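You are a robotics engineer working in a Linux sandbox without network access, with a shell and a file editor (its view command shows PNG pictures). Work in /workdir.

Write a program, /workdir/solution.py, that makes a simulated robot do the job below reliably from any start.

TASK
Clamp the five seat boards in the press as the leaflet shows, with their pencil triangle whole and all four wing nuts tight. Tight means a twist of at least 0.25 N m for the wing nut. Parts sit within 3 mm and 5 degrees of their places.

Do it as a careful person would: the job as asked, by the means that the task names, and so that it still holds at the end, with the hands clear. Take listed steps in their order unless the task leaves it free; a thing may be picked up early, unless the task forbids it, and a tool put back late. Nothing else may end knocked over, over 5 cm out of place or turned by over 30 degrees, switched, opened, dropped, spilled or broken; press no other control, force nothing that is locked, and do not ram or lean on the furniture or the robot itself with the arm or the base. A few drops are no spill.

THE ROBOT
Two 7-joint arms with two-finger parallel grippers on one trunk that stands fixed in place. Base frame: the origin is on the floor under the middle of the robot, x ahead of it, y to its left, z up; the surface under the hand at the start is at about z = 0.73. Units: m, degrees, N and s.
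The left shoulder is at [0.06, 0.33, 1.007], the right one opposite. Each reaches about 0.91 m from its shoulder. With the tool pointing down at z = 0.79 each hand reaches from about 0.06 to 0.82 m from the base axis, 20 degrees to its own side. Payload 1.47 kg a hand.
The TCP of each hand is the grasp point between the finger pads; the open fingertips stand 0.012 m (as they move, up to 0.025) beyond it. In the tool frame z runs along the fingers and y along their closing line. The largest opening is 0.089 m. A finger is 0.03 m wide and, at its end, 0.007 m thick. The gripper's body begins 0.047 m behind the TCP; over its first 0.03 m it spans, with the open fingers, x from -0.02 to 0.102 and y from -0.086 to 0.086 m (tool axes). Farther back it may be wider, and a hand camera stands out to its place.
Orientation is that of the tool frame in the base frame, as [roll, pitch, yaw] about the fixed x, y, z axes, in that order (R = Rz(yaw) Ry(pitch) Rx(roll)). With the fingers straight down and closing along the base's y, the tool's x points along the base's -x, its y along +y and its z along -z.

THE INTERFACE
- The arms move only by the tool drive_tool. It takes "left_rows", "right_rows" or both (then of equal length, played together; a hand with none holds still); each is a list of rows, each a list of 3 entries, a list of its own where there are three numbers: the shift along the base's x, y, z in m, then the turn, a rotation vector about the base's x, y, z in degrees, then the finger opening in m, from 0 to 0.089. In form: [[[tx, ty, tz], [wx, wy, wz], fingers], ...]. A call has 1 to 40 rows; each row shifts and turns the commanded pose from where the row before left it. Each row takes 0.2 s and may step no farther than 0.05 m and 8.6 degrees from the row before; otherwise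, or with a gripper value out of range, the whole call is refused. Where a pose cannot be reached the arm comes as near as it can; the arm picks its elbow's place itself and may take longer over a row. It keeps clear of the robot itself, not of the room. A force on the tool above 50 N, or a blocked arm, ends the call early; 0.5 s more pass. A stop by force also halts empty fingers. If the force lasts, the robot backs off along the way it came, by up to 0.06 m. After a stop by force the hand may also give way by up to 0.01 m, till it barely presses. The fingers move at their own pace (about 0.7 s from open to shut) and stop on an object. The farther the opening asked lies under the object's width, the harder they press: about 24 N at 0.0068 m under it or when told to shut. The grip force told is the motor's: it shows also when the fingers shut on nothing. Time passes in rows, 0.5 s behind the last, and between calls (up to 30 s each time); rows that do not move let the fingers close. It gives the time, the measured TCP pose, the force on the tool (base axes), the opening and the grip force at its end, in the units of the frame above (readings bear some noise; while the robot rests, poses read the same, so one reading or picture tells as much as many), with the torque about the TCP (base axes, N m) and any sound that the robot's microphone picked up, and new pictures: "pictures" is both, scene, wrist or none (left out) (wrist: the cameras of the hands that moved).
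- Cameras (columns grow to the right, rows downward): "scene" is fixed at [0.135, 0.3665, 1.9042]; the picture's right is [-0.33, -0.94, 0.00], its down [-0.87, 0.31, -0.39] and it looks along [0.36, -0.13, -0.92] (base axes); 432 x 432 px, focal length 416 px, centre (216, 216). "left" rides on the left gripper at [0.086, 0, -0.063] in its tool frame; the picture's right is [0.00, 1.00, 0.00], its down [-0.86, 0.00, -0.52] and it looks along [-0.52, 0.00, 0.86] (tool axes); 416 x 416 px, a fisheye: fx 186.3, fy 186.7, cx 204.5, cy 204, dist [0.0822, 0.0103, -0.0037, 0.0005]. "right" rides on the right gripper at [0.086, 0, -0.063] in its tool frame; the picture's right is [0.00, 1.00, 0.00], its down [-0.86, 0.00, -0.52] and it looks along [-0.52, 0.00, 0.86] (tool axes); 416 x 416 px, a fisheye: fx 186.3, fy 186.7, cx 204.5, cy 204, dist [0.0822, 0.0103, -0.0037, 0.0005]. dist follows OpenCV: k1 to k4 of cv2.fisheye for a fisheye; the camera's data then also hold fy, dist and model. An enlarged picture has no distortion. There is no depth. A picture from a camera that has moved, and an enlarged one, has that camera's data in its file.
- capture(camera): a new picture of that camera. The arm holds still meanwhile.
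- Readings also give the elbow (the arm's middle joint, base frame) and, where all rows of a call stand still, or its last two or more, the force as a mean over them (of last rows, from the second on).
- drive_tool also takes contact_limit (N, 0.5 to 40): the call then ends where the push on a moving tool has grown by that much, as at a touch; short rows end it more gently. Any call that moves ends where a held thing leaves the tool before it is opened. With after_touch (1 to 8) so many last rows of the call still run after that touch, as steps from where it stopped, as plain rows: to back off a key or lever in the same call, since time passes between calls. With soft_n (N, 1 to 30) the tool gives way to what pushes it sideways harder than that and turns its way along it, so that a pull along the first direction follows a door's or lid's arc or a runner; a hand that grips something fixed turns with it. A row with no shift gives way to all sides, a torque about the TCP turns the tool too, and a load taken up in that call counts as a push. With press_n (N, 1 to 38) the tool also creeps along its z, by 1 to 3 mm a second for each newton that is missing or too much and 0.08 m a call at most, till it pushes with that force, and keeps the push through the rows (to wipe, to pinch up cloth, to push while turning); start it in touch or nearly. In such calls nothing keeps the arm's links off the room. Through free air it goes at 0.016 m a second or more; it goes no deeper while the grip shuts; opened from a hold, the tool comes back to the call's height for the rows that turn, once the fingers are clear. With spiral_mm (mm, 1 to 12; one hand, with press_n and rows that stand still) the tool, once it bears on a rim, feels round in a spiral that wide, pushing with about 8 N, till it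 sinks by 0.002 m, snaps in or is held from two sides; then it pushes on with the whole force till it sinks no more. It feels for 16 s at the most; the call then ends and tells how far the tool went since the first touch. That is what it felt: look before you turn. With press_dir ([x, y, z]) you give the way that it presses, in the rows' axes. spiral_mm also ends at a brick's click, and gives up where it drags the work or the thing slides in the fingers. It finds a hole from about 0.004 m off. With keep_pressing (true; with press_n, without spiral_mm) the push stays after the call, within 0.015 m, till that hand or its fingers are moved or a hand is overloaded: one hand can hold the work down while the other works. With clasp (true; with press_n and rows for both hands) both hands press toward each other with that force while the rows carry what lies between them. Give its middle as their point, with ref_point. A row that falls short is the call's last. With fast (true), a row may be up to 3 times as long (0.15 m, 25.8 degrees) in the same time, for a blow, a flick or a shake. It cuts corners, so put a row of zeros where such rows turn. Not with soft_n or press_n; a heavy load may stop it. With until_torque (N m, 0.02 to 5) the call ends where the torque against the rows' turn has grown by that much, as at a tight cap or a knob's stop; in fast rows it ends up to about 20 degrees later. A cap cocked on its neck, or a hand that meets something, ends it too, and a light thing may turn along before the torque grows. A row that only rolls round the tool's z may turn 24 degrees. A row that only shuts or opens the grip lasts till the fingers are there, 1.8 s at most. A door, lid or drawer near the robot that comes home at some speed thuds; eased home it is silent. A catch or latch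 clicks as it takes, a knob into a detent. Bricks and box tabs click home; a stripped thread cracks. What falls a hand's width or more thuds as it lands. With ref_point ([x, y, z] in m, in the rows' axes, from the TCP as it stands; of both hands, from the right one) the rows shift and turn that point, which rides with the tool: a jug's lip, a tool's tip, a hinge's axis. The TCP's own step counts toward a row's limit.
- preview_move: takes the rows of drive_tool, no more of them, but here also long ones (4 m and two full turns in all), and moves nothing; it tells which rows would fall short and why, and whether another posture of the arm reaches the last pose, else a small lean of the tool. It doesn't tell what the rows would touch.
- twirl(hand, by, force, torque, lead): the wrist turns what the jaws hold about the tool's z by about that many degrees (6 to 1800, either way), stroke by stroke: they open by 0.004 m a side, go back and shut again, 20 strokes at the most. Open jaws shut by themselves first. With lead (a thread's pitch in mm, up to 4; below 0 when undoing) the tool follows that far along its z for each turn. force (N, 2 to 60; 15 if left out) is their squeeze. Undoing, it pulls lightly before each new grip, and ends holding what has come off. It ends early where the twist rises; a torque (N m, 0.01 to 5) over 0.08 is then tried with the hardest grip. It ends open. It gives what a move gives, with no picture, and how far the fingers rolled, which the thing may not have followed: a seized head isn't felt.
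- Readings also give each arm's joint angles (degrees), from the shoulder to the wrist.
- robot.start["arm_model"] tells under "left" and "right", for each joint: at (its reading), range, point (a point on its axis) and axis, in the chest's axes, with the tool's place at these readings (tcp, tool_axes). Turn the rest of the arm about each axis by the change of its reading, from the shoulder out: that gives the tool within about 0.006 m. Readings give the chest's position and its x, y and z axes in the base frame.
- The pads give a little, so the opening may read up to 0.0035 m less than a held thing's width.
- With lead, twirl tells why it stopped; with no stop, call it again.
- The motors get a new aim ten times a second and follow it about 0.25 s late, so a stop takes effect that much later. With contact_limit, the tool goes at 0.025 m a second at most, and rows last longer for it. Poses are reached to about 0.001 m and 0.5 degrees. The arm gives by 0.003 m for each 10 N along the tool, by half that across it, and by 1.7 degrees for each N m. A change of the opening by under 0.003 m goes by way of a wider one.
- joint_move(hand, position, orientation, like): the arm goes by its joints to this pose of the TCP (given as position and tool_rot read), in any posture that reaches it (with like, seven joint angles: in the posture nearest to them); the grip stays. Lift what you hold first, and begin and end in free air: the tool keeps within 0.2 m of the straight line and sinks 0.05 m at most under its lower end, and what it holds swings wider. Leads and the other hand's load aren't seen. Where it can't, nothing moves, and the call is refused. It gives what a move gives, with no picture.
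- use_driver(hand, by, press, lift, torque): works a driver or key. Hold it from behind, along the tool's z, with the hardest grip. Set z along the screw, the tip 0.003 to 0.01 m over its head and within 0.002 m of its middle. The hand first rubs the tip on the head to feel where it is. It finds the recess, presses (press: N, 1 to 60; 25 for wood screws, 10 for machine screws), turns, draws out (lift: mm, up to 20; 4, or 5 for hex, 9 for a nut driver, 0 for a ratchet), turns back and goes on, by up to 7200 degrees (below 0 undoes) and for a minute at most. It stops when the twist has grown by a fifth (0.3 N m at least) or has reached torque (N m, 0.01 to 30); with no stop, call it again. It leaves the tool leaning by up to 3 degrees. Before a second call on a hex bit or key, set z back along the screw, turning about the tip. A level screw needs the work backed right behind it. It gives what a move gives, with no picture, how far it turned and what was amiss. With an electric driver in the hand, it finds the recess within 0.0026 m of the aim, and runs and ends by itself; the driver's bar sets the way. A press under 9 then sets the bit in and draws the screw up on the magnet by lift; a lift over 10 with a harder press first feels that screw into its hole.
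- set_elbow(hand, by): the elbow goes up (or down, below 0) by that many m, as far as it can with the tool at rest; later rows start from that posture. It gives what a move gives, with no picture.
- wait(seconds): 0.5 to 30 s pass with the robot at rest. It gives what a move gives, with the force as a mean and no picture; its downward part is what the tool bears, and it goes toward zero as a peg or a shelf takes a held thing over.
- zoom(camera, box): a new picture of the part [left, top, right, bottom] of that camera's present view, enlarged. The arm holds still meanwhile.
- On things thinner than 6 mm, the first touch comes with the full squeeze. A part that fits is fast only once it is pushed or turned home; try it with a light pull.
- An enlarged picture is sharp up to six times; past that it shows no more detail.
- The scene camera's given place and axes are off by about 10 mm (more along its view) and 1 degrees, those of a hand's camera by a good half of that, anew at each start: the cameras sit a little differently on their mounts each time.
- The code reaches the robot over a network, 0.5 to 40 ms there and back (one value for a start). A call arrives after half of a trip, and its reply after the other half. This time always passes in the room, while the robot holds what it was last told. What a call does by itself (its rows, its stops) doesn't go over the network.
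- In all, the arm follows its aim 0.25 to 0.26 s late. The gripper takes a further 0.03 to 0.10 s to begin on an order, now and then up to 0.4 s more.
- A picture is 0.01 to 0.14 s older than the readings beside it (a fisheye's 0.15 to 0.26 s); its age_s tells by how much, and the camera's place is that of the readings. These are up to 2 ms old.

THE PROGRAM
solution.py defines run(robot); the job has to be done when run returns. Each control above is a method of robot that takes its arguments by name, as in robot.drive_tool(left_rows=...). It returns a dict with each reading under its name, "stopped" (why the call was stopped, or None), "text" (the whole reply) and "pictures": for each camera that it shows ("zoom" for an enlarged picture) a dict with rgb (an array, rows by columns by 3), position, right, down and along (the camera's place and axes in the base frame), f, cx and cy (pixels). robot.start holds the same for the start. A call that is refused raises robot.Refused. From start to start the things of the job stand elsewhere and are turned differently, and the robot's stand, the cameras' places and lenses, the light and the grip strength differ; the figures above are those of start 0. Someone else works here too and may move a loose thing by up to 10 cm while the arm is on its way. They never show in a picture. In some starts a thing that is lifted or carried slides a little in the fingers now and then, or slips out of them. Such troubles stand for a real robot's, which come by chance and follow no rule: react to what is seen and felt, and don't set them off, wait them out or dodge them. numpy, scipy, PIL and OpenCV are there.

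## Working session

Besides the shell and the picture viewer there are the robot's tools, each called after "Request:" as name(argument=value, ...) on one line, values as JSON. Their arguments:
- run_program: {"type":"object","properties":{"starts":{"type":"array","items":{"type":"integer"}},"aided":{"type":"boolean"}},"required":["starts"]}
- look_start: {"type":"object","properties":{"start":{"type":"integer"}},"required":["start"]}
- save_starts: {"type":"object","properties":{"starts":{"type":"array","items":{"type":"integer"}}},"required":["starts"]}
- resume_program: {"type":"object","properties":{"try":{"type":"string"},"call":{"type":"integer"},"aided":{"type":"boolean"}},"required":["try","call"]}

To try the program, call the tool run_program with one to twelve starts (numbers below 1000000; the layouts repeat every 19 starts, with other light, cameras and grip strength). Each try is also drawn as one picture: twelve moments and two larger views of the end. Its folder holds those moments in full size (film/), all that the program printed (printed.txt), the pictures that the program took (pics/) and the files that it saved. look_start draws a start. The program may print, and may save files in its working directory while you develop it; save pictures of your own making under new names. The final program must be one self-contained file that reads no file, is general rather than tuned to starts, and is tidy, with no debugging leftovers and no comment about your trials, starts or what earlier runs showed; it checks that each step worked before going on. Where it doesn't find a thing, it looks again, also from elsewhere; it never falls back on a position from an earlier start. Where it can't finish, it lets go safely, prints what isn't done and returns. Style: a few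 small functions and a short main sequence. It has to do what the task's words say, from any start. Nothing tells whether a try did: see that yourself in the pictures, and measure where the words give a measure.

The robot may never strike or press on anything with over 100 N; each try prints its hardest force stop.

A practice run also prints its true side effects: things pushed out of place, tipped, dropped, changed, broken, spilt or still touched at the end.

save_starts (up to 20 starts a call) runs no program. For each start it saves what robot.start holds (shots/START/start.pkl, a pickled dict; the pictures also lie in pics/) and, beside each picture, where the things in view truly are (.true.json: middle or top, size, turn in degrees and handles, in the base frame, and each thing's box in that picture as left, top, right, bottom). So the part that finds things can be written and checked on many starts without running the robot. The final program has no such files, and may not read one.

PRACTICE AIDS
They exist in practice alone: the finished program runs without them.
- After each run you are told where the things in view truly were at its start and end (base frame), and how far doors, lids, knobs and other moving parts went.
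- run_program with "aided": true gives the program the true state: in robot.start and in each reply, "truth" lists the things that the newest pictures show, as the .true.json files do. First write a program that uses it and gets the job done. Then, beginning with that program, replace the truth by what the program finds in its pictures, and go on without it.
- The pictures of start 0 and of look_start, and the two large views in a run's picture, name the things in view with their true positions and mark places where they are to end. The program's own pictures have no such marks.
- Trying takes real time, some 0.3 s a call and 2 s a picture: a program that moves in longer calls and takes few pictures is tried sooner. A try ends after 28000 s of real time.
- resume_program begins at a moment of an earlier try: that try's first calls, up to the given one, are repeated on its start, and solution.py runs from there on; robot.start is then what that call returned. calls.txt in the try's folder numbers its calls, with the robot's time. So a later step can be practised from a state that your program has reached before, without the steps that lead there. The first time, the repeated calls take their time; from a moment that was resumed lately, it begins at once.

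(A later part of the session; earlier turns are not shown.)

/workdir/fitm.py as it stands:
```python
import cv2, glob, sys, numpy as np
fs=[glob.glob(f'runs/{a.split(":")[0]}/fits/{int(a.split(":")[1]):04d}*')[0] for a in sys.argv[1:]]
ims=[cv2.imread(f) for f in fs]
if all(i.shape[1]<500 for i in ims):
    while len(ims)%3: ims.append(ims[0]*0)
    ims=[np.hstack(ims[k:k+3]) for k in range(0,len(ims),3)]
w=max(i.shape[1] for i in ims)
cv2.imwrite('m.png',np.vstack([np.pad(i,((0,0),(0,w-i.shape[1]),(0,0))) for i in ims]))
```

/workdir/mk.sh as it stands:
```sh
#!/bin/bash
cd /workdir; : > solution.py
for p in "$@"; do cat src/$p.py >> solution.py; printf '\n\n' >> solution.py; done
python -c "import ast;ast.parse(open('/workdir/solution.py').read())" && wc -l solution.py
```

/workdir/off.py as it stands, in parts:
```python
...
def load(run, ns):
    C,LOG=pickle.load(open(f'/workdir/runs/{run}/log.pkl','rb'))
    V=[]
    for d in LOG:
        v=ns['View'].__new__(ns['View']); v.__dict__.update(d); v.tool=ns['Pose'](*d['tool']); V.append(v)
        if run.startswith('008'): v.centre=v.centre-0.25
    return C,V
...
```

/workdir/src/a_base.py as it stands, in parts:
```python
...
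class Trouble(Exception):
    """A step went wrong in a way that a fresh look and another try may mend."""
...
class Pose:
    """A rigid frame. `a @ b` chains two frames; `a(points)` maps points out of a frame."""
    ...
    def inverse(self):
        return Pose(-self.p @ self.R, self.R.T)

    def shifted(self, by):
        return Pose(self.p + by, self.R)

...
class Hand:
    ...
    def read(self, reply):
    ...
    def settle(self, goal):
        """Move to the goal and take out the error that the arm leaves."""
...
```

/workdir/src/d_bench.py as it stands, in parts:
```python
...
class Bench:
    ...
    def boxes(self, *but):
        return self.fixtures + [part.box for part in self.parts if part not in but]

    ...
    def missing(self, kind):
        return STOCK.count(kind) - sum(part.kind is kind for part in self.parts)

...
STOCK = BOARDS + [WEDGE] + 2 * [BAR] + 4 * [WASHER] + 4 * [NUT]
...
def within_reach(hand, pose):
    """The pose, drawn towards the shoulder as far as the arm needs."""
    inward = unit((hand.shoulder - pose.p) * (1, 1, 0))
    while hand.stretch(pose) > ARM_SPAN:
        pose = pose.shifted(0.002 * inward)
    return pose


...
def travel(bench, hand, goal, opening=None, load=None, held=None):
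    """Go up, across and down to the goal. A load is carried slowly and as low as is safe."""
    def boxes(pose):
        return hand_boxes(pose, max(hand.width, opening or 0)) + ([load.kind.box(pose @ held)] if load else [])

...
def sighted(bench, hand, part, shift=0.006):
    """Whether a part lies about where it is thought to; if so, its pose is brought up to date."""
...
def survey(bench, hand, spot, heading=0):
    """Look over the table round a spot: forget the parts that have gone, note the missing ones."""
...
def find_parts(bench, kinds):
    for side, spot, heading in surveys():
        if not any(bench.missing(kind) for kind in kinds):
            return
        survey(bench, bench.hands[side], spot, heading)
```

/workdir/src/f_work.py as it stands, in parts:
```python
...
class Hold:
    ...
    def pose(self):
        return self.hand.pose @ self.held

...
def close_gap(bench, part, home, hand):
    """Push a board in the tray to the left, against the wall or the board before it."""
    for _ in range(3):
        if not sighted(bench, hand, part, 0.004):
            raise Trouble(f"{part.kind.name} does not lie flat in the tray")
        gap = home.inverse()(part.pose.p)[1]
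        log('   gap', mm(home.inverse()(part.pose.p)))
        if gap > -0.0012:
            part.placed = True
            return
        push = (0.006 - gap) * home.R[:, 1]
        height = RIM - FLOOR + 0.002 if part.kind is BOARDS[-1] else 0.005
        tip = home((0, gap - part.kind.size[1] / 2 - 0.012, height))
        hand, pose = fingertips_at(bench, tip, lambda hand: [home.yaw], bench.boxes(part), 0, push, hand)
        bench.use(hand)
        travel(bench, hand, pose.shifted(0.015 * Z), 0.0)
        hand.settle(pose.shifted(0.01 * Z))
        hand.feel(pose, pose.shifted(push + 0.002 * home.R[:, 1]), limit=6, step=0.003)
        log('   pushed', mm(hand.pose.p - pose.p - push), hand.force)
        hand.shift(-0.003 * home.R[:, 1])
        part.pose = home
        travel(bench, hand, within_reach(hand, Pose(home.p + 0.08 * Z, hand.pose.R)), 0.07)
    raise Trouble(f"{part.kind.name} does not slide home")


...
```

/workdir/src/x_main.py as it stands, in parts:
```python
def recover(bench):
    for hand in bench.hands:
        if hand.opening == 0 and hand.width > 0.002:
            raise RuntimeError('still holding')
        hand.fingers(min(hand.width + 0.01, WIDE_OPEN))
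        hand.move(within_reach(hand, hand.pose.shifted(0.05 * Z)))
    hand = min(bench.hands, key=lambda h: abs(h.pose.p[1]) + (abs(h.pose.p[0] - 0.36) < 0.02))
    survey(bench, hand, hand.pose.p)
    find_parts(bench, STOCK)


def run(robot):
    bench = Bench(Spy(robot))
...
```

Request:
run_program(starts=[5,8,6,14])

```text
start 5: the program ran to its end; ended at 565 s after 558 calls; force stops 0; side effects: none; picture: runs/013_start5/film.png
truly, at the start (base frame, m): seat board middle [0.618, 0.489, 0.74], turned 173.0 degrees; seat board middle [0.86, 0.516, 0.74], turned -47.0 degrees; seat board middle [0.523, 0.483, 0.74], turned 3.0 degrees; seat board middle [0.71, 0.478, 0.74], turned -173.0 degrees; seat board middle [0.427, 0.338, 0.74], turned 170.0 degrees; wedge block middle [0.888, -0.222, 0.753], turned 34.0 degrees; clamping bar middle [0.719, -0.086, 0.743], turned 4.0 degrees; clamping bar middle [0.657, -0.147, 0.743], turned 0.0 degrees; thick washer middle [0.317, -0.103, 0.734], turned -138.0 degrees; thick washer middle [0.762, -0.228, 0.734], turned -168.0 degrees; thick washer middle [0.383, -0.235, 0.734], turned 143.0 degrees; thick washer middle [0.473, -0.081, 0.734], turned 97.0 degrees; wing nut middle [0.428, 0.151, 0.741], turned -39.0 degrees; wing nut middle [0.476, -0.354, 0.741], turned 178.0 degrees; wing nut middle [0.693, -0.243, 0.741], turned -34.0 degrees; wing nut middle [0.567, -0.224, 0.741], turned 168.0 degrees
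truly, at the end (base frame, m): seat board middle [0.644, 0.222, 0.762], turned -90.0 degrees; seat board middle [0.86, 0.516, 0.74], turned -47.0 degrees; seat board middle [0.523, 0.483, 0.74], turned 3.0 degrees; seat board middle [0.71, 0.478, 0.74], turned -173.0 degrees; seat board middle [0.427, 0.338, 0.74], turned 170.0 degrees; wedge block middle [0.888, -0.222, 0.753], turned 34.0 degrees; clamping bar middle [0.719, -0.086, 0.743], turned 4.0 degrees; clamping bar middle [0.657, -0.147, 0.743], turned 0.0 degrees; thick washer middle [0.317, -0.103, 0.734], turned -138.0 degrees; thick washer middle [0.762, -0.228, 0.734], turned -168.0 degrees; thick washer middle [0.383, -0.235, 0.734], turned 143.0 degrees; thick washer middle [0.473, -0.081, 0.734], turned 97.0 degrees; wing nut middle [0.428, 0.151, 0.741], turned -39.0 degrees; wing nut middle [0.476, -0.354, 0.741], turned 178.0 degrees; wing nut middle [0.693, -0.243, 0.741], turned -34.0 degrees; wing nut middle [0.567, -0.224, 0.741], turned 168.0 degrees
T 0 board 1 does not lie flat in the tray
T 0 no board 1 is found within reach
T 0 no board 1 is found within reach

start 8: the program ran to its end; ended at 583 s after 559 calls; force stops 0; side effects: none; picture: runs/013_start8/film.png
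truly, at the start (base frame, m): seat board middle [0.735, 0.513, 0.74], turned 3.0 degrees; seat board middle [0.917, 0.45, 0.74], turned -95.0 degrees; seat board middle [0.554, 0.509, 0.74], turned -8.0 degrees; seat board middle [0.655, 0.523, 0.74], turned -172.0 degrees; seat board middle [0.386, 0.41, 0.74], turned -141.0 degrees; wedge block middle [0.797, -0.373, 0.753], turned -87.0 degrees; clamping bar middle [0.63, -0.075, 0.743], turned -1.0 degrees; clamping bar middle [0.695, -0.171, 0.743], turned -4.0 degrees; thick washer middle [0.506, -0.244, 0.734], turned 56.0 degrees; thick washer middle [0.413, -0.058, 0.734], turned -122.0 degrees; thick washer middle [0.424, -0.282, 0.734], turned -126.0 degrees; thick washer middle [0.906, -0.164, 0.734], turned 13.0 degrees; wing nut middle [0.515, 0.08, 0.741], turned 42.0 degrees; wing nut middle [0.766, -0.225, 0.741], turned 172.0 degrees; wing nut middle [0.686, -0.262, 0.741], turned -140.0 degrees; wing nut middle [0.563, -0.38, 0.741], turned -75.0 degrees
truly, at the end (base frame, m): seat board middle [0.695, 0.224, 0.762], turned -90.0 degrees; seat board middle [0.917, 0.45, 0.74], turned -95.0 degrees; seat board middle [0.554, 0.509, 0.74], turned -8.0 degrees; seat board middle [0.655, 0.523, 0.74], turned -172.0 degrees; seat board middle [0.386, 0.41, 0.74], turned -141.0 degrees; wedge block middle [0.797, -0.373, 0.753], turned -87.0 degrees; clamping bar middle [0.63, -0.075, 0.743], turned -1.0 degrees; clamping bar middle [0.695, -0.171, 0.743], turned -4.0 degrees; thick washer middle [0.506, -0.244, 0.734], turned 56.0 degrees; thick washer middle [0.413, -0.058, 0.734], turned -122.0 degrees; thick washer middle [0.424, -0.282, 0.734], turned -126.0 degrees; thick washer middle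 [0.906, -0.164, 0.734], turned 13.0 degrees; wing nut middle [0.515, 0.08, 0.741], turned 42.0 degrees; wing nut middle [0.766, -0.225, 0.741], turned 172.0 degrees; wing nut middle [0.686, -0.262, 0.741], turned -140.0 degrees; wing nut middle [0.563, -0.38, 0.741], turned -75.0 degrees
T 0 board 1 does not lie flat in the tray
T 0 no board 1 is found within reach
T 0 no board 1 is found within reach

start 6: the program ran to its end; ended at 694 s after 644 calls; force stops 0; side effects: none; picture: runs/013_start6/film.png
truly, at the start (base frame, m): seat board middle [0.655, 0.531, 0.74], turned 4.0 degrees; seat board middle [0.834, 0.54, 0.74], turned 176.0 degrees; seat board middle [0.344, 0.474, 0.74], turned 159.0 degrees; seat board middle [0.748, 0.546, 0.74], turned 180.0 degrees; seat board middle [0.568, 0.536, 0.74], turned -5.0 degrees; wedge block middle [0.802, -0.302, 0.753], turned -163.0 degrees; clamping bar middle [0.622, -0.031, 0.743], turned -7.0 degrees; clamping bar middle [0.697, -0.11, 0.743], turned 2.0 degrees; thick washer middle [0.686, -0.344, 0.734], turned -55.0 degrees; thick washer middle [0.443, -0.124, 0.734], turned -76.0 degrees; thick washer middle [0.747, -0.198, 0.734], turned 8.0 degrees; thick washer middle [0.839, -0.056, 0.734], turned 178.0 degrees; wing nut middle [0.681, -0.202, 0.741], turned -148.0 degrees; wing nut middle [0.392, 0.085, 0.741], turned -86.0 degrees; wing nut middle [0.725, -0.263, 0.741], turned -78.0 degrees; wing nut middle [0.608, -0.216, 0.741], turned -64.0 degrees
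truly, at the end (base frame, m): seat board middle [0.645, 0.298, 0.762], turned -90.0 degrees; seat board middle [0.644, 0.231, 0.762], turned -90.0 degrees; seat board middle [0.344, 0.474, 0.74], turned 159.0 degrees; seat board middle [0.461, 0.318, 0.74], turned 0.0 degrees; seat board middle [0.568, 0.536, 0.74], turned -5.0 degrees; wedge block middle [0.802, -0.302, 0.753], turned -163.0 degrees; clamping bar middle [0.622, -0.031, 0.743], turned -7.0 degrees; clamping bar middle [0.697, -0.11, 0.743], turned 2.0 degrees; thick washer middle [0.686, -0.344, 0.734], turned -55.0 degrees; thick washer middle [0.443, -0.124, 0.734], turned -76.0 degrees; thick washer middle [0.747, -0.198, 0.734], turned 8.0 degrees; thick washer middle [0.839, -0.056, 0.734], turned 178.0 degrees; wing nut middle [0.681, -0.202, 0.741], turned -148.0 degrees; wing nut middle [0.392, 0.085, 0.741], turned -86.0 degrees; wing nut middle [0.725, -0.263, 0.741], turned -78.0 degrees; wing nut middle [0.608, -0.216, 0.741], turned -64.0 degrees
T 1 board 2 does not lie flat in the tray
T 1 no board 2 is found within reach
T 1 no board 2 is found within reach

start 14: the program ran to its end; ended at 600 s after 587 calls; force stops 0; side effects: none; picture: runs/013_start14/film.png
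truly, at the start (base frame, m): seat board middle [0.664, 0.48, 0.74], turned 2.0 degrees; seat board middle [0.9, 0.493, 0.74], turned -123.0 degrees; seat board middle [0.317, 0.432, 0.74], turned -37.0 degrees; seat board middle [0.733, 0.472, 0.74], turned 180.0 degrees; seat board middle [0.539, 0.484, 0.74], turned 30.0 degrees; wedge block middle [0.662, -0.416, 0.753], turned 81.0 degrees; clamping bar middle [0.587, -0.081, 0.743], turned 6.0 degrees; clamping bar middle [0.405, -0.169, 0.743], turned 180.0 degrees; thick washer middle [0.774, -0.35, 0.734], turned -91.0 degrees; thick washer middle [0.864, -0.121, 0.734], turned -43.0 degrees; thick washer middle [0.48, 0.044, 0.734], turned -162.0 degrees; thick washer middle [0.767, -0.28, 0.734], turned -42.0 degrees; wing nut middle [0.395, -0.333, 0.741], turned -122.0 degrees; wing nut middle [0.644, -0.202, 0.741], turned 25.0 degrees; wing nut middle [0.804, -0.128, 0.741], turned -166.0 degrees; wing nut middle [0.516, -0.243, 0.741], turned 167.0 degrees
truly, at the end (base frame, m): seat board middle [0.644, 0.224, 0.762], turned -90.0 degrees; seat board middle [0.9, 0.493, 0.74], turned -123.0 degrees; seat board middle [0.317, 0.432, 0.74], turned -37.0 degrees; seat board middle [0.733, 0.472, 0.74], turned 180.0 degrees; seat board middle [0.539, 0.484, 0.74], turned 30.0 degrees; wedge block middle [0.662, -0.416, 0.753], turned 81.0 degrees; clamping bar middle [0.587, -0.081, 0.743], turned 6.0 degrees; clamping bar middle [0.405, -0.169, 0.743], turned 180.0 degrees; thick washer middle [0.774, -0.35, 0.734], turned -91.0 degrees; thick washer middle [0.864, -0.121, 0.734], turned -43.0 degrees; thick washer middle [0.48, 0.044, 0.734], turned -162.0 degrees; thick washer middle [0.767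, -0.28, 0.734], turned -42.0 degrees; wing nut middle [0.395, -0.333, 0.741], turned -122.0 degrees; wing nut middle [0.644, -0.202, 0.741], turned 25.0 degrees; wing nut middle [0.804, -0.128, 0.741], turned -166.0 degrees; wing nut middle [0.516, -0.243, 0.741], turned 167.0 degrees
T 0 board 1 does not lie flat in the tray
T 0 no board 1 is found within reach
T 0 no board 1 is found within reach
```

```bash
cd /workdir; for s in 5 8 6 14; do echo ===== $s; sed -n '/STEP 0/,$p' runs/013_start$s/log.txt | grep -v -E "examine|survey" | sed 's/the force on the tool changed.*/touch/' | cut -c1-150 | awk '/TROUBLE/{t++} t<1' | tail -n 5; done; python fitm.py $(for s in 5 8 6; do echo 013_start$s:$(grep -m1 TROUBLE runs/013_start$s/log.txt | sed 's/^\[\([0-9]*\).*/\1/'); done)
```

```text
===== 5
[117 134s] sighted True board 1 1.00 [643.9, 221.9, 752.0] yaw -0.1 tilt 0.0
[117 134s]    gap [-1.0, -25.7, 0.0]
[123 141s]    stop: stopped in row 4 (left hand): touch
[123 141s]    pushed [-0.2, -31.3, 7.2] [-1.1  0.1  0.1]
[129 145s] sighted False board 1 0.53 [644.6, 246.4, 752.0] yaw 0.1 tilt 0.0
===== 8
[125 146s] sighted True board 1 1.00 [694.5, 223.2, 752.0] yaw 0.2 tilt 0.0
[125 146s]    gap [-0.6, -24.6, 0.0]
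[131 153s]    stop: stopped in row 4 (left hand): touch
[131 153s]    pushed [0.3, -30.6, 7.1] [-0.9 -0.1 -0.1]
[137 157s] sighted False board 1 0.52 [694.7, 246.2, 752.0] yaw 0.1 tilt 0.0
===== 6
[227 258s] sighted True board 2 0.87 [644.6, 230.5, 752.0] yaw -0.2 tilt 0.0
[227 258s]    gap [-0.4, -25.0, 0.0]
[233 265s]    stop: stopped in row 3 (left hand): touch
[233 265s]    pushed [-0.2, -30.7, 7.2] [-0.4  0.2  0.4]
[239 268s] sighted False board 2 0.23 [644.0, 255.4, 752.0] yaw 0.7 tilt 0.0
===== 14
[118 137s] sighted True board 1 0.87 [645.8, 224.2, 752.0] yaw 0.1 tilt 0.0
[118 137s]    gap [0.7, -23.4, 0.0]
[124 144s]    stop: stopped in row 4 (left hand): touch
[124 144s]    pushed [0.8, -30.0, 7.1] [ 0.3 -0.4  0.2]
[130 148s] sighted False board 1 0.50 [644.4, 247.5, 752.0] yaw 0.1 tilt 0.0
```

View /workdir/m.png

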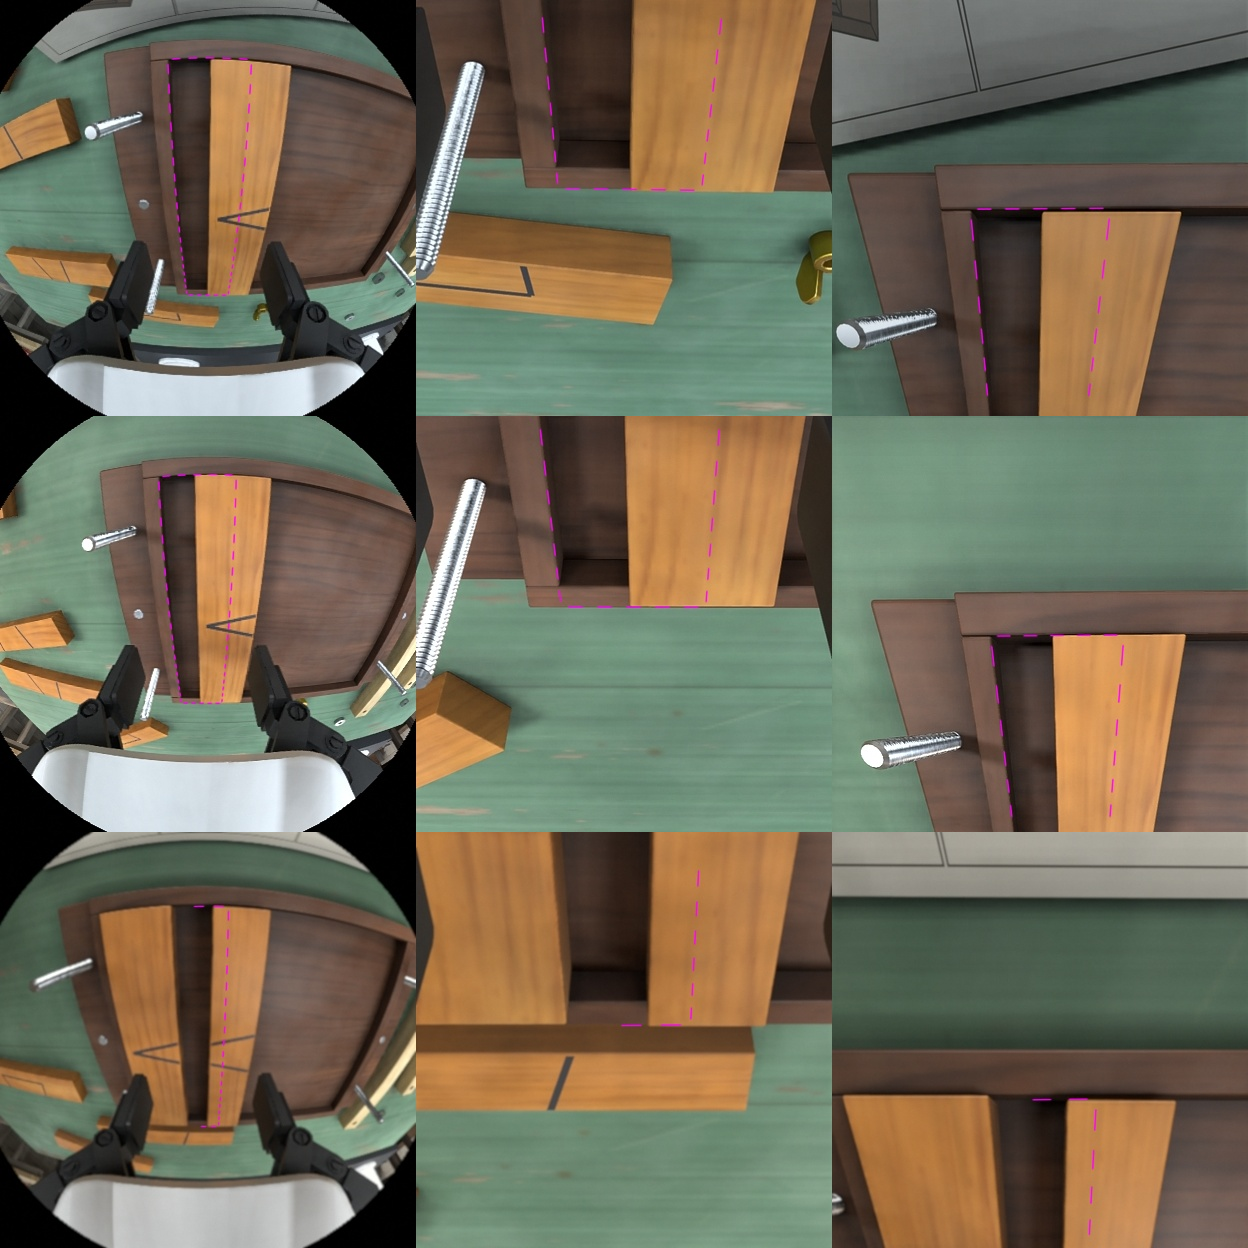

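```bash
cd /workdir && python - <<'EOF'
p='src/f_work.py'; s=open(p).read()
s=s.replace("tip = home((0, gap - part.kind.size[1] / 2 - 0.012, height))","tip = home((0, gap - part.kind.size[1] / 2 - 0.021, height))")
s=s.replace("lambda hand: [home.yaw], bench.boxes(part), 0, push, hand)","lambda hand: [home.yaw - 90 * hand.side],\n                                   bench.boxes(part), 0, push, hand)")
s=s.replace("""        travel(bench, hand, pose.shifted(0.015 * Z), 0.0)
        hand.settle(pose.shifted(0.01 * Z))
""","""        travel(bench, hand, pose.shifted(0.02 * Z), 0.0)
""")
s=s.replace("push = (0.006 - gap) * home.R[:, 1]","push = (0.005 - gap) * home.R[:, 1]")
s=s.replace("pose.shifted(push + 0.002 * home.R[:, 1]), limit=6","pose.shifted(push + 0.004 * home.R[:, 1]), limit=6")
s=s.replace("""        part.pose = home
        travel(bench, hand, within_reach(hand, Pose(home.p + 0.08 * Z, hand.pose.R)), 0.07)
""","""        part.pose = home.shifted(min(home.inverse()(hand.pose.p - pose.p + part.pose.p)[1] - 0.003, 0) * home.R[:, 1])
        travel(bench, hand, within_reach(hand, Pose(home((0, -0.06, 0.11)), hand.pose.R)), 0.07)
""")
s=s.replace("if not sighted(bench, hand, part, 0.004):\n            raise Trouble(f\"{part.kind.name} does not lie flat","if not sighted(bench, hand, part, 0.005):\n            raise Trouble(f\"{part.kind.name} does not lie flat")
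open(p,'w').write(s)
p='src/x_main.py'; s=open(p).read()
s=s.replace("""                    recover(bench)
""","""                    if not any(w in str(e) for w in ('left the tool', 'not where', 'has moved')): return
                    recover(bench)
""")
s=s.replace("""    find_parts(bench, STOCK)


def run""","""    if any(bench.missing(k) for k in STOCK): survey(bench, hand, hand.pose.p, 60)
    if any(bench.missing(k) for k in STOCK): raise RuntimeError('lost')


def run""")
open(p,'w').write(s)
EOF
./mk.sh a_base b_shapes c_map d_bench e_plan f_work z_dev x_main
```

```text
1480 solution.py
```

Request:
run_program(starts=[5,8,6,14,3])

```text
start 5: the program ran to its end; ended at 511 s after 415 calls; force stops 0; side effects: press caul0 is still touched; picture: runs/014_start5/film.png
truly, at the start (base frame, m): seat board middle [0.618, 0.489, 0.74], turned 173.0 degrees; seat board middle [0.86, 0.516, 0.74], turned -47.0 degrees; seat board middle [0.523, 0.483, 0.74], turned 3.0 degrees; seat board middle [0.71, 0.478, 0.74], turned -173.0 degrees; seat board middle [0.427, 0.338, 0.74], turned 170.0 degrees; wedge block middle [0.888, -0.222, 0.753], turned 34.0 degrees; clamping bar middle [0.719, -0.086, 0.743], turned 4.0 degrees; clamping bar middle [0.657, -0.147, 0.743], turned 0.0 degrees; thick washer middle [0.317, -0.103, 0.734], turned -138.0 degrees; thick washer middle [0.762, -0.228, 0.734], turned -168.0 degrees; thick washer middle [0.383, -0.235, 0.734], turned 143.0 degrees; thick washer middle [0.473, -0.081, 0.734], turned 97.0 degrees; wing nut middle [0.428, 0.151, 0.741], turned -39.0 degrees; wing nut middle [0.476, -0.354, 0.741], turned 178.0 degrees; wing nut middle [0.693, -0.243, 0.741], turned -34.0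 degrees; wing nut middle [0.567, -0.224, 0.741], turned 168.0 degrees
truly, at the end (base frame, m): seat board middle [0.646, 0.248, 0.762], turned -90.0 degrees; seat board middle [0.644, 0.206, 0.762], turned -90.0 degrees; seat board middle [0.646, 0.162, 0.762], turned -90.0 degrees; seat board middle [0.645, 0.116, 0.762], turned -90.0 degrees; seat board middle [0.644, 0.074, 0.762], turned -90.0 degrees; wedge block middle [0.646, 0.037, 0.775], turned 90.0 degrees; clamping bar middle [0.72, 0.15, 0.828], turned -90.0 degrees; clamping bar middle [0.657, -0.147, 0.743], turned 0.0 degrees; thick washer middle [0.317, -0.103, 0.734], turned -138.0 degrees; thick washer middle [0.762, -0.228, 0.734], turned -168.0 degrees; thick washer middle [0.383, -0.235, 0.734], turned 143.0 degrees; thick washer middle [0.473, -0.081, 0.734], turned 97.0 degrees; wing nut middle [0.428, 0.151, 0.741], turned -39.0 degrees; wing nut middle [0.476, -0.354, 0.741], turned 178.0 degrees; wing nut middle [0.693, -0.243, 0.741], turned -34.0 degrees; wing nut middle [0.567, -0.224, 0.741], turned 168.0 degrees
T 6 the bar sticks on the stud

start 8: the program ran to its end; ended at 393 s after 341 calls; force stops 0; side effects: none; picture: runs/014_start8/film.png
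truly, at the start (base frame, m): seat board middle [0.735, 0.513, 0.74], turned 3.0 degrees; seat board middle [0.917, 0.45, 0.74], turned -95.0 degrees; seat board middle [0.554, 0.509, 0.74], turned -8.0 degrees; seat board middle [0.655, 0.523, 0.74], turned -172.0 degrees; seat board middle [0.386, 0.41, 0.74], turned -141.0 degrees; wedge block middle [0.797, -0.373, 0.753], turned -87.0 degrees; clamping bar middle [0.63, -0.075, 0.743], turned -1.0 degrees; clamping bar middle [0.695, -0.171, 0.743], turned -4.0 degrees; thick washer middle [0.506, -0.244, 0.734], turned 56.0 degrees; thick washer middle [0.413, -0.058, 0.734], turned -122.0 degrees; thick washer middle [0.424, -0.282, 0.734], turned -126.0 degrees; thick washer middle [0.906, -0.164, 0.734], turned 13.0 degrees; wing nut middle [0.515, 0.08, 0.741], turned 42.0 degrees; wing nut middle [0.766, -0.225, 0.741], turned 172.0 degrees; wing nut middle [0.686, -0.262, 0.741], turned -140.0 degrees; wing nut middle [0.563, -0.38, 0.741], turned -75.0 degrees
truly, at the end (base frame, m): seat board middle [0.696, 0.248, 0.762], turned -90.0 degrees; seat board middle [0.695, 0.206, 0.762], turned -90.0 degrees; seat board middle [0.695, 0.162, 0.762], turned -90.0 degrees; seat board middle [0.696, 0.115, 0.762], turned -90.0 degrees; seat board middle [0.625, 0.133, 0.782], turned -121.0 degrees; wedge block middle [0.797, -0.373, 0.753], turned -87.0 degrees; clamping bar middle [0.63, -0.075, 0.743], turned -1.0 degrees; clamping bar middle [0.695, -0.171, 0.743], turned -4.0 degrees; thick washer middle [0.506, -0.244, 0.734], turned 56.0 degrees; thick washer middle [0.413, -0.058, 0.734], turned -122.0 degrees; thick washer middle [0.424, -0.282, 0.734], turned -126.0 degrees; thick washer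 middle [0.906, -0.164, 0.734], turned 13.0 degrees; wing nut middle [0.515, 0.08, 0.741], turned 42.0 degrees; wing nut middle [0.766, -0.225, 0.741], turned 172.0 degrees; wing nut middle [0.686, -0.262, 0.741], turned -140.0 degrees; wing nut middle [0.563, -0.38, 0.741], turned -75.0 degrees
T 4 the left hand was stopped: stopped in row 36 (left hand): the held thi
T 4 the board 5 is not where it was
ERR lost

start 6: the program ran to its end; ended at 557 s after 456 calls; force stops 0; side effects: none; picture: runs/014_start6/film.png
truly, at the start (base frame, m): seat board middle [0.655, 0.531, 0.74], turned 4.0 degrees; seat board middle [0.834, 0.54, 0.74], turned 176.0 degrees; seat board middle [0.344, 0.474, 0.74], turned 159.0 degrees; seat board middle [0.748, 0.546, 0.74], turned 180.0 degrees; seat board middle [0.568, 0.536, 0.74], turned -5.0 degrees; wedge block middle [0.802, -0.302, 0.753], turned -163.0 degrees; clamping bar middle [0.622, -0.031, 0.743], turned -7.0 degrees; clamping bar middle [0.697, -0.11, 0.743], turned 2.0 degrees; thick washer middle [0.686, -0.344, 0.734], turned -55.0 degrees; thick washer middle [0.443, -0.124, 0.734], turned -76.0 degrees; thick washer middle [0.747, -0.198, 0.734], turned 8.0 degrees; thick washer middle [0.839, -0.056, 0.734], turned 178.0 degrees; wing nut middle [0.681, -0.202, 0.741], turned -148.0 degrees; wing nut middle [0.392, 0.085, 0.741], turned -86.0 degrees; wing nut middle [0.725, -0.263, 0.741], turned -78.0 degrees; wing nut middle [0.608, -0.216, 0.741], turned -64.0 degrees
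truly, at the end (base frame, m): seat board middle [0.646, 0.298, 0.762], turned -90.0 degrees; seat board middle [0.645, 0.256, 0.762], turned -90.0 degrees; seat board middle [0.645, 0.212, 0.762], turned -90.0 degrees; seat board middle [0.645, 0.166, 0.762], turned -90.0 degrees; seat board middle [0.645, 0.124, 0.762], turned -90.0 degrees; wedge block middle [0.647, 0.087, 0.775], turned 90.0 degrees; clamping bar middle [0.721, 0.198, 0.785], turned -90.0 degrees; clamping bar middle [0.697, -0.11, 0.743], turned 2.0 degrees; thick washer middle [0.686, -0.344, 0.734], turned -55.0 degrees; thick washer middle [0.443, -0.124, 0.734], turned -76.0 degrees; thick washer middle [0.747, -0.198, 0.734], turned 8.0 degrees; thick washer middle [0.839, -0.056, 0.734], turned 178.0 degrees; wing nut middle [0.681, -0.202, 0.741], turned -148.0 degrees; wing nut middle [0.392, 0.085, 0.741], turned -86.0 degrees; wing nut middle [0.725, -0.263, 0.741], turned -78.0 degrees; wing nut middle [0.608, -0.216, 0.741], turned -64.0 degrees
T 7 the right hand falls short of its goal

start 14: the program ran to its end; ended at 532 s after 440 calls; force stops 0; side effects: press caul0 is still touched; picture: runs/014_start14/film.png
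truly, at the start (base frame, m): seat board middle [0.664, 0.48, 0.74], turned 2.0 degrees; seat board middle [0.9, 0.493, 0.74], turned -123.0 degrees; seat board middle [0.317, 0.432, 0.74], turned -37.0 degrees; seat board middle [0.733, 0.472, 0.74], turned 180.0 degrees; seat board middle [0.539, 0.484, 0.74], turned 30.0 degrees; wedge block middle [0.662, -0.416, 0.753], turned 81.0 degrees; clamping bar middle [0.587, -0.081, 0.743], turned 6.0 degrees; clamping bar middle [0.405, -0.169, 0.743], turned 180.0 degrees; thick washer middle [0.774, -0.35, 0.734], turned -91.0 degrees; thick washer middle [0.864, -0.121, 0.734], turned -43.0 degrees; thick washer middle [0.48, 0.044, 0.734], turned -162.0 degrees; thick washer middle [0.767, -0.28, 0.734], turned -42.0 degrees; wing nut middle [0.395, -0.333, 0.741], turned -122.0 degrees; wing nut middle [0.644, -0.202, 0.741], turned 25.0 degrees; wing nut middle [0.804, -0.128, 0.741], turned -166.0 degrees; wing nut middle [0.516, -0.243, 0.741], turned 167.0 degrees
truly, at the end (base frame, m): seat board middle [0.645, 0.248, 0.762], turned -90.0 degrees; seat board middle [0.646, 0.206, 0.762], turned -90.0 degrees; seat board middle [0.644, 0.162, 0.762], turned -90.0 degrees; seat board middle [0.645, 0.116, 0.762], turned -90.0 degrees; seat board middle [0.646, 0.074, 0.762], turned -90.0 degrees; wedge block middle [0.646, 0.037, 0.775], turned 90.0 degrees; clamping bar middle [0.571, 0.145, 0.828], turned 90.0 degrees; clamping bar middle [0.721, 0.147, 0.785], turned 90.0 degrees; thick washer middle [0.774, -0.35, 0.734], turned -91.0 degrees; thick washer middle [0.864, -0.121, 0.734], turned -43.0 degrees; thick washer middle [0.48, 0.044, 0.734], turned -162.0 degrees; thick washer middle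 [0.767, -0.28, 0.734], turned -42.0 degrees; wing nut middle [0.395, -0.333, 0.741], turned -122.0 degrees; wing nut middle [0.644, -0.202, 0.741], turned 25.0 degrees; wing nut middle [0.804, -0.128, 0.741], turned -166.0 degrees; wing nut middle [0.516, -0.243, 0.741], turned 167.0 degrees
T 7 the bar is not where it was
T 7 the bar sticks on the stud

start 3: the program ran to its end; ended at 555 s after 479 calls; force stops 0; side effects: press caul1 is still touched; picture: runs/014_start3/film.png
truly, at the start (base frame, m): seat board middle [0.663, 0.438, 0.74], turned 1.0 degrees; seat board middle [0.891, 0.44, 0.74], turned -40.0 degrees; seat board middle [0.45, 0.272, 0.74], turned 169.0 degrees; seat board middle [0.731, 0.415, 0.74], turned -177.0 degrees; seat board middle [0.572, 0.452, 0.74], turned -10.0 degrees; wedge block middle [0.586, -0.268, 0.753], turned 176.0 degrees; clamping bar middle [0.401, -0.129, 0.743], turned -2.0 degrees; clamping bar middle [0.696, -0.189, 0.743], turned 0.0 degrees; thick washer middle [0.638, -0.32, 0.734], turned 143.0 degrees; thick washer middle [0.693, -0.242, 0.734], turned 115.0 degrees; thick washer middle [0.336, -0.194, 0.734], turned -167.0 degrees; thick washer middle [0.82, -0.313, 0.734], turned 27.0 degrees; wing nut middle [0.765, -0.371, 0.741], turned -119.0 degrees; wing nut middle [0.341, -0.3, 0.741], turned 105.0 degrees; wing nut middle [0.571, -0.396, 0.741], turned -74.0 degrees; wing nut middle [0.532, -0.256, 0.741], turned 54.0 degrees
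truly, at the end (base frame, m): seat board middle [0.646, 0.198, 0.762], turned -90.0 degrees; seat board middle [0.645, 0.156, 0.762], turned -90.0 degrees; seat board middle [0.646, 0.112, 0.762], turned -90.0 degrees; seat board middle [0.646, 0.066, 0.762], turned -90.0 degrees; seat board middle [0.646, 0.024, 0.762], turned -90.0 degrees; wedge block middle [0.645, -0.013, 0.775], turned 90.0 degrees; clamping bar middle [0.72, 0.097, 0.785], turned 90.0 degrees; clamping bar middle [0.511, 0.033, 0.814], turned 71.0 degrees; thick washer middle [0.638, -0.32, 0.734], turned 143.0 degrees; thick washer middle [0.693, -0.242, 0.734], turned 115.0 degrees; thick washer middle [0.336, -0.194, 0.734], turned -167.0 degrees; thick washer middle [0.82, -0.313, 0.734], turned 27.0 degrees; wing nut middle [0.765, -0.371, 0.741], turned -119.0 degrees; wing nut middle [0.341, -0.3, 0.741], turned 105.0 degrees; wing nut middle [0.532, -0.256, 0.741], turned 54.0 degrees; leaflet middle [0.915, 0.101, 0.863], turned -87.0 degrees
T 7 the right hand falls short of its goal
```

```bash
cd /workdir; f() { sed -n "/STEP $2/,\$p" runs/014_start$1/log.txt | grep -v -E "examine|survey" | sed 's/the force on the tool changed.*/touch/; s/ tilt 0.0//g' | cut -c1-170 | tail -n $3; }; echo == 5; f 5 5 22; echo == 6; f 6 6 16; echo == 14; f 14 7 14; echo == 3; f 3 7 9
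```

```text
== 5
[352 422s]    in hand 0.79 [2.2, 0.0, -3.1] [-0.   -2.58  0.  ] [0.3, 0.2, 0.9] wedge 0.79 [461.3, 40.9, 762.1] yaw 119.9 tilt 2.6
[357 427s]    stop: stopped in row 4 (right hand): touch
[357 427s]    lowered [0.4, -0.1, 4.1] [-1.2  0.   0.3]
[360 429s] sighted True wedge 1.00 [461.3, 40.1, 730.0] yaw 119.8
[360 429s] TAKE wedge left pitch 0 at [-0.0, -0.0, 52.4] open 0.048 skew 0 from [461.3, 40.1, 730.0] yaw 119.8 [645.1, 36.7, 752.0] yaw -180.0
[364 439s] sighted True wedge 1.00 [461.4, 40.5, 730.0] yaw 120.1
[370 445s] sighted True wedge 1.00 [461.5, 40.6, 730.0] yaw 120.1
[376 450s] sighted True wedge 0.94 [461.6, 40.8, 730.0] yaw 120.1
[378 458s]    in hand 0.78 [-0.4, 0.0, 0.2] [-0.   -0.54  0.  ] [-0.1, 0.0, -0.5] wedge 0.78 [643.5, 36.9, 796.4] yaw -180.0 tilt 0.5
[383 465s]    lowered [0.9, 0.1, 0.2] [-0.4  0.4  3.3]
[386 468s] sighted True wedge 0.96 [646.3, 36.9, 752.0] yaw -179.9
[386 468s] STEP 6 lay_bar
[386 468s] TAKE bar left pitch 32 at [-2.6, 0.0, 43.2] open 0.048 skew 0 from [719.4, -85.3, 730.0] yaw 4.0 [720.1, 146.7, 772.0] yaw -90.0
[390 471s] sighted True bar 0.92 [718.7, -85.8, 730.0] yaw 4.1
[397 476s] sighted True bar 0.93 [718.8, -86.2, 730.0] yaw 4.2
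[404 481s] sighted True bar 0.95 [718.7, -84.9, 730.0] yaw 4.1
[409 504s]    in hand 0.85 [1.8, 0.0, 4.6] [-0.   -0.34  0.  ] [0.7, -0.1, 0.9] bar 0.85 [720.5, 140.6, 836.0] yaw -89.8 tilt 0.1
[414 510s]    stop: stopped in row 8 (left hand): touch
[414 510s]    lowered [0.3, 0.1, -1.0] [ 0.4 -0.5 -0.7]
[415 511s]    stop: stopped in row 3 (left hand): touch
[415 511s]    lowered [-0.2, 0.0, 40.4] [-0.4 -0.8  0.9]
[415 511s] TROUBLE the bar sticks on the stud ['    ~~~~^^^^^^^^^^^^^^', '  File "solution.py", line 1364, in lay_bar', '    slip_over(bench, BAR, [bench.press @ flat(x, 
== 6
[415 502s] STEP 6 lay_bar
[415 502s] TAKE bar left pitch 16 at [-30.5, 0.0, 41.9] open 0.048 skew 0 from [621.8, -31.0, 730.0] yaw 173.4 [720.1, 196.6, 772.0] yaw 90.0
[419 505s] sighted True bar 0.92 [621.2, -30.7, 730.0] yaw 173.5
[426 511s] sighted True bar 0.92 [621.7, -31.8, 730.0] yaw 173.5
[433 516s] sighted True bar 0.92 [621.1, -31.8, 730.0] yaw 173.4
[437 531s]    in hand 1.0 [1.6, -0.0, -1.5] [-0.   -1.48  0.  ] [-0.8, 0.3, -0.5] bar 1.00 [720.8, 194.3, 840.9] yaw 90.0 tilt 1.4
[442 537s]    lowered [-0.3, -0.1, -3.5] [ 0.1  0.1 -2.4]
[443 541s]    stop: stopped in row 15 (left hand): touch
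[443 541s]    lowered [0.6, 0.7, 1.3] [-0.5 -0.6  0.1]
[447 543s] sighted True bar 1.00 [720.7, 198.5, 772.0] yaw 90.2
[447 543s] STEP 7 lay_bar
[447 543s] TAKE bar right pitch 16 at [-30.5, 0.0, 41.9] open 0.048 skew 0 from [696.3, -110.1, 730.0] yaw -177.9 [570.1, 196.5, 772.0] yaw -90.0
[452 553s] sighted True bar 1.00 [696.3, -109.9, 730.0] yaw -178.0
[456 557s] TROUBLE the right hand falls short of its goal ['    ~~~~~~~~~^^', '  File "solution.py", line 1122, in take', '    hand.settle(goal.shifted(0.02 * Z))', '    
== 14
[409 496s] sighted True wing nut 0.82 [644.0, -202.0, 730.0] yaw 24.7
[410 496s] sighted True wing nut 0.85 [516.1, -242.8, 730.0] yaw 166.4
[411 496s] sighted True washer 1.00 [479.1, 43.5, 730.0] yaw -8.4
[412 496s] sighted True wing nut 0.78 [803.4, -127.8, 730.0] yaw 13.7
[413 496s] TAKE bar right pitch 16 at [30.5, 0.0, 41.9] open 0.048 skew 0 from [500.9, -130.9, 730.0] yaw 6.1 [570.2, 146.8, 772.0] yaw 90.1
[416 500s] sighted True bar 0.92 [500.9, -130.6, 730.0] yaw 6.0
[423 506s] sighted True bar 0.91 [500.6, -130.4, 730.0] yaw 6.0
[430 511s] sighted True bar 0.83 [500.5, -129.6, 730.0] yaw 6.0
[434 525s]    in hand 0.9 [2.1, -0.0, 4.5] [ 0.   -0.35  0.  ] [-0.2, -0.1, 0.5] bar 0.90 [569.7, 149.6, 835.3] yaw 90.0 tilt 0.2
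[439 531s]    stop: stopped in row 8 (right hand): touch
[439 531s]    lowered [0.4, 0.1, -1.9] [ 0.2  0.2 -0.2]
[440 532s]    stop: stopped in row 3 (right hand): touch
[440 532s]    lowered [0.2, 0.2, 39.6] [ 0.  -1.   1.4]
[440 532s] TROUBLE the bar sticks on the stud ['    ~~~~^^^^^^^^^^^^^^', '  File "solution.py", line 1364, in lay_bar', '    slip_over(bench, BAR, [bench.press @ flat(x, 
== 3
[450 515s] STEP 7 lay_bar
[450 515s] TAKE bar right pitch 0 at [55.6, 0.0, 38.4] open 0.048 skew 0 from [696.5, -189.3, 730.0] yaw 0.6 [570.0, 96.2, 772.0] yaw 90.0
[456 525s] sighted True bar 0.85 [697.8, -190.3, 730.0] yaw 0.6
[463 531s] sighted True bar 0.83 [697.1, -189.6, 730.0] yaw 0.5
[470 536s] sighted True bar 0.81 [697.1, -188.4, 730.0] yaw 0.8
[475 552s]    in hand 0.98 [0.3, 0.0, -0.6] [ 0.   -1.01 -0.  ] [-0.3, -0.4, -0.6] bar 0.98 [506.0, 34.7, 799.6] yaw 70.1 tilt 0.8
[479 555s] TROUBLE the right hand falls short of its goal ['    ~~~~~~~~~~^^^^^^^^^^^^^^^^^^^^^^^^', '  File "solution.py", line 1156, in bring', '    self.hand.settle(se
```

```bash
cd /workdir && cat > src/x_probe.py <<'EOF'
def run(robot):
    r = robot.start
    for h in ('left', 'right'):
        print(h, r[h + '_position'], r[h + '_tool_rot'], r[h + '_joint angles'], r[h + '_elbow'])
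    print(r['text'][:900])
    first = pickle.load(open('/workdir/shots/0/start.pkl', 'rb'))
    print(first['arm_model']['right']['range'], first['arm_model']['left']['range'])
EOF
./mk.sh a_base b_shapes c_map d_bench e_plan f_work z_dev x_probe; python fitm.py 014_start5:409 014_start14:434 014_start6:437
```

```text
1453 solution.py
```

Request:
resume_program(try="014_start6", call=456)

```text
start 6: the program ran to its end; ended at 557 s after 0 calls; force stops 0; side effects: none; picture: runs/015_start6/film.png
truly, at the start (base frame, m): seat board middle [0.655, 0.531, 0.74], turned 4.0 degrees; seat board middle [0.834, 0.54, 0.74], turned 176.0 degrees; seat board middle [0.344, 0.474, 0.74], turned 159.0 degrees; seat board middle [0.748, 0.546, 0.74], turned 180.0 degrees; seat board middle [0.568, 0.536, 0.74], turned -5.0 degrees; wedge block middle [0.802, -0.302, 0.753], turned -163.0 degrees; clamping bar middle [0.622, -0.031, 0.743], turned -7.0 degrees; clamping bar middle [0.697, -0.11, 0.743], turned 2.0 degrees; thick washer middle [0.686, -0.344, 0.734], turned -55.0 degrees; thick washer middle [0.443, -0.124, 0.734], turned -76.0 degrees; thick washer middle [0.747, -0.198, 0.734], turned 8.0 degrees; thick washer middle [0.839, -0.056, 0.734], turned 178.0 degrees; wing nut middle [0.681, -0.202, 0.741], turned -148.0 degrees; wing nut middle [0.392, 0.085, 0.741], turned -86.0 degrees; wing nut middle [0.725, -0.263, 0.741], turned -78.0 degrees; wing nut middle [0.608, -0.216, 0.741], turned -64.0 degrees
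truly, at the end (base frame, m): seat board middle [0.646, 0.298, 0.762], turned -90.0 degrees; seat board middle [0.645, 0.256, 0.762], turned -90.0 degrees; seat board middle [0.645, 0.212, 0.762], turned -90.0 degrees; seat board middle [0.645, 0.166, 0.762], turned -90.0 degrees; seat board middle [0.645, 0.124, 0.762], turned -90.0 degrees; wedge block middle [0.647, 0.087, 0.775], turned 90.0 degrees; clamping bar middle [0.721, 0.198, 0.785], turned -90.0 degrees; clamping bar middle [0.697, -0.11, 0.743], turned 2.0 degrees; thick washer middle [0.686, -0.344, 0.734], turned -55.0 degrees; thick washer middle [0.443, -0.124, 0.734], turned -76.0 degrees; thick washer middle [0.747, -0.198, 0.734], turned 8.0 degrees; thick washer middle [0.839, -0.056, 0.734], turned 178.0 degrees; wing nut middle [0.681, -0.202, 0.741], turned -148.0 degrees; wing nut middle [0.392, 0.085, 0.741], turned -86.0 degrees; wing nut middle [0.725, -0.263, 0.741], turned -78.0 degrees; wing nut middle [0.608, -0.216, 0.741], turned -64.0 degrees
left [0.3595, 0.4807, 1.0211] [179.8, 0.0, 0.0] [51.0, -58.4, -51.2, 130.6, -41.5, 93.6, 14.7] [-0.0519, 0.5382, 1.1906]
right [0.6674, -0.1642, 0.8542] [-179.7, -14.7, 1.9] [28.9, 81.1, -93.0, 30.5, -90.7, -84.5, 176.1] [0.3389, -0.2405, 1.0547]
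clock: 556.6
left_position: [0.3595, 0.4807, 1.0211]
left_tool_rot: [179.8, 0.0, 0.0]
left_ft_force: [-0.2, -0.6, -0.2]
left_wrist_torque: [0.01, 0.05, 0.0]
left_width: 0.0887
left_gripper_force: 0.0
left_joint angles: [51.0, -58.4, -51.2, 130.6, -41.5, 93.6, 14.7]
left_elbow: [-0.0519, 0.5382, 1.1906]
right_position: [0.6674, -0.1642, 0.8542]
right_tool_rot: [-179.7, -14.7, 1.9]
right_ft_force: [1.1, -0.1, 0.1]
right_wrist_torque: [0.03, 0.0, 0.02]
right_width: 0.0473
right_gripper_force: 0.1
right_joint angles: [28.9, 81.1, -93.0, 30.5, -90.7, -84.5, 176.1]
right_elbow: [0.3389, -0.2405, 1.0547]
right hand out of reach, approached as far as the arm can: row 1 (row 1: joint 7 at its end (1 is at the shoulder); short by 0.014 m and 0.0 degrees)
right joints allow a turn about the tool's z of: [0.0, -350.0]
chest position: [0.0002, -0.0001, 1.0069]
chest axes: [[1.0, 0.0, -0.0001], [0.0, 
[[-175.0, 175.0], [-116.0, 118.0], [-175.0, 175.0], [-3.0, 181.0], [-175.0, 175.0], [-95.0, 178.0], [-175.0, 175.0]] [[-175.0, 175.0], [-116.0, 118.0], [-175.0, 175.0], [-3.0, 181.0], [-175.0, 175.0], [-95.0, 178.0], [-175.0, 175.0]]
```

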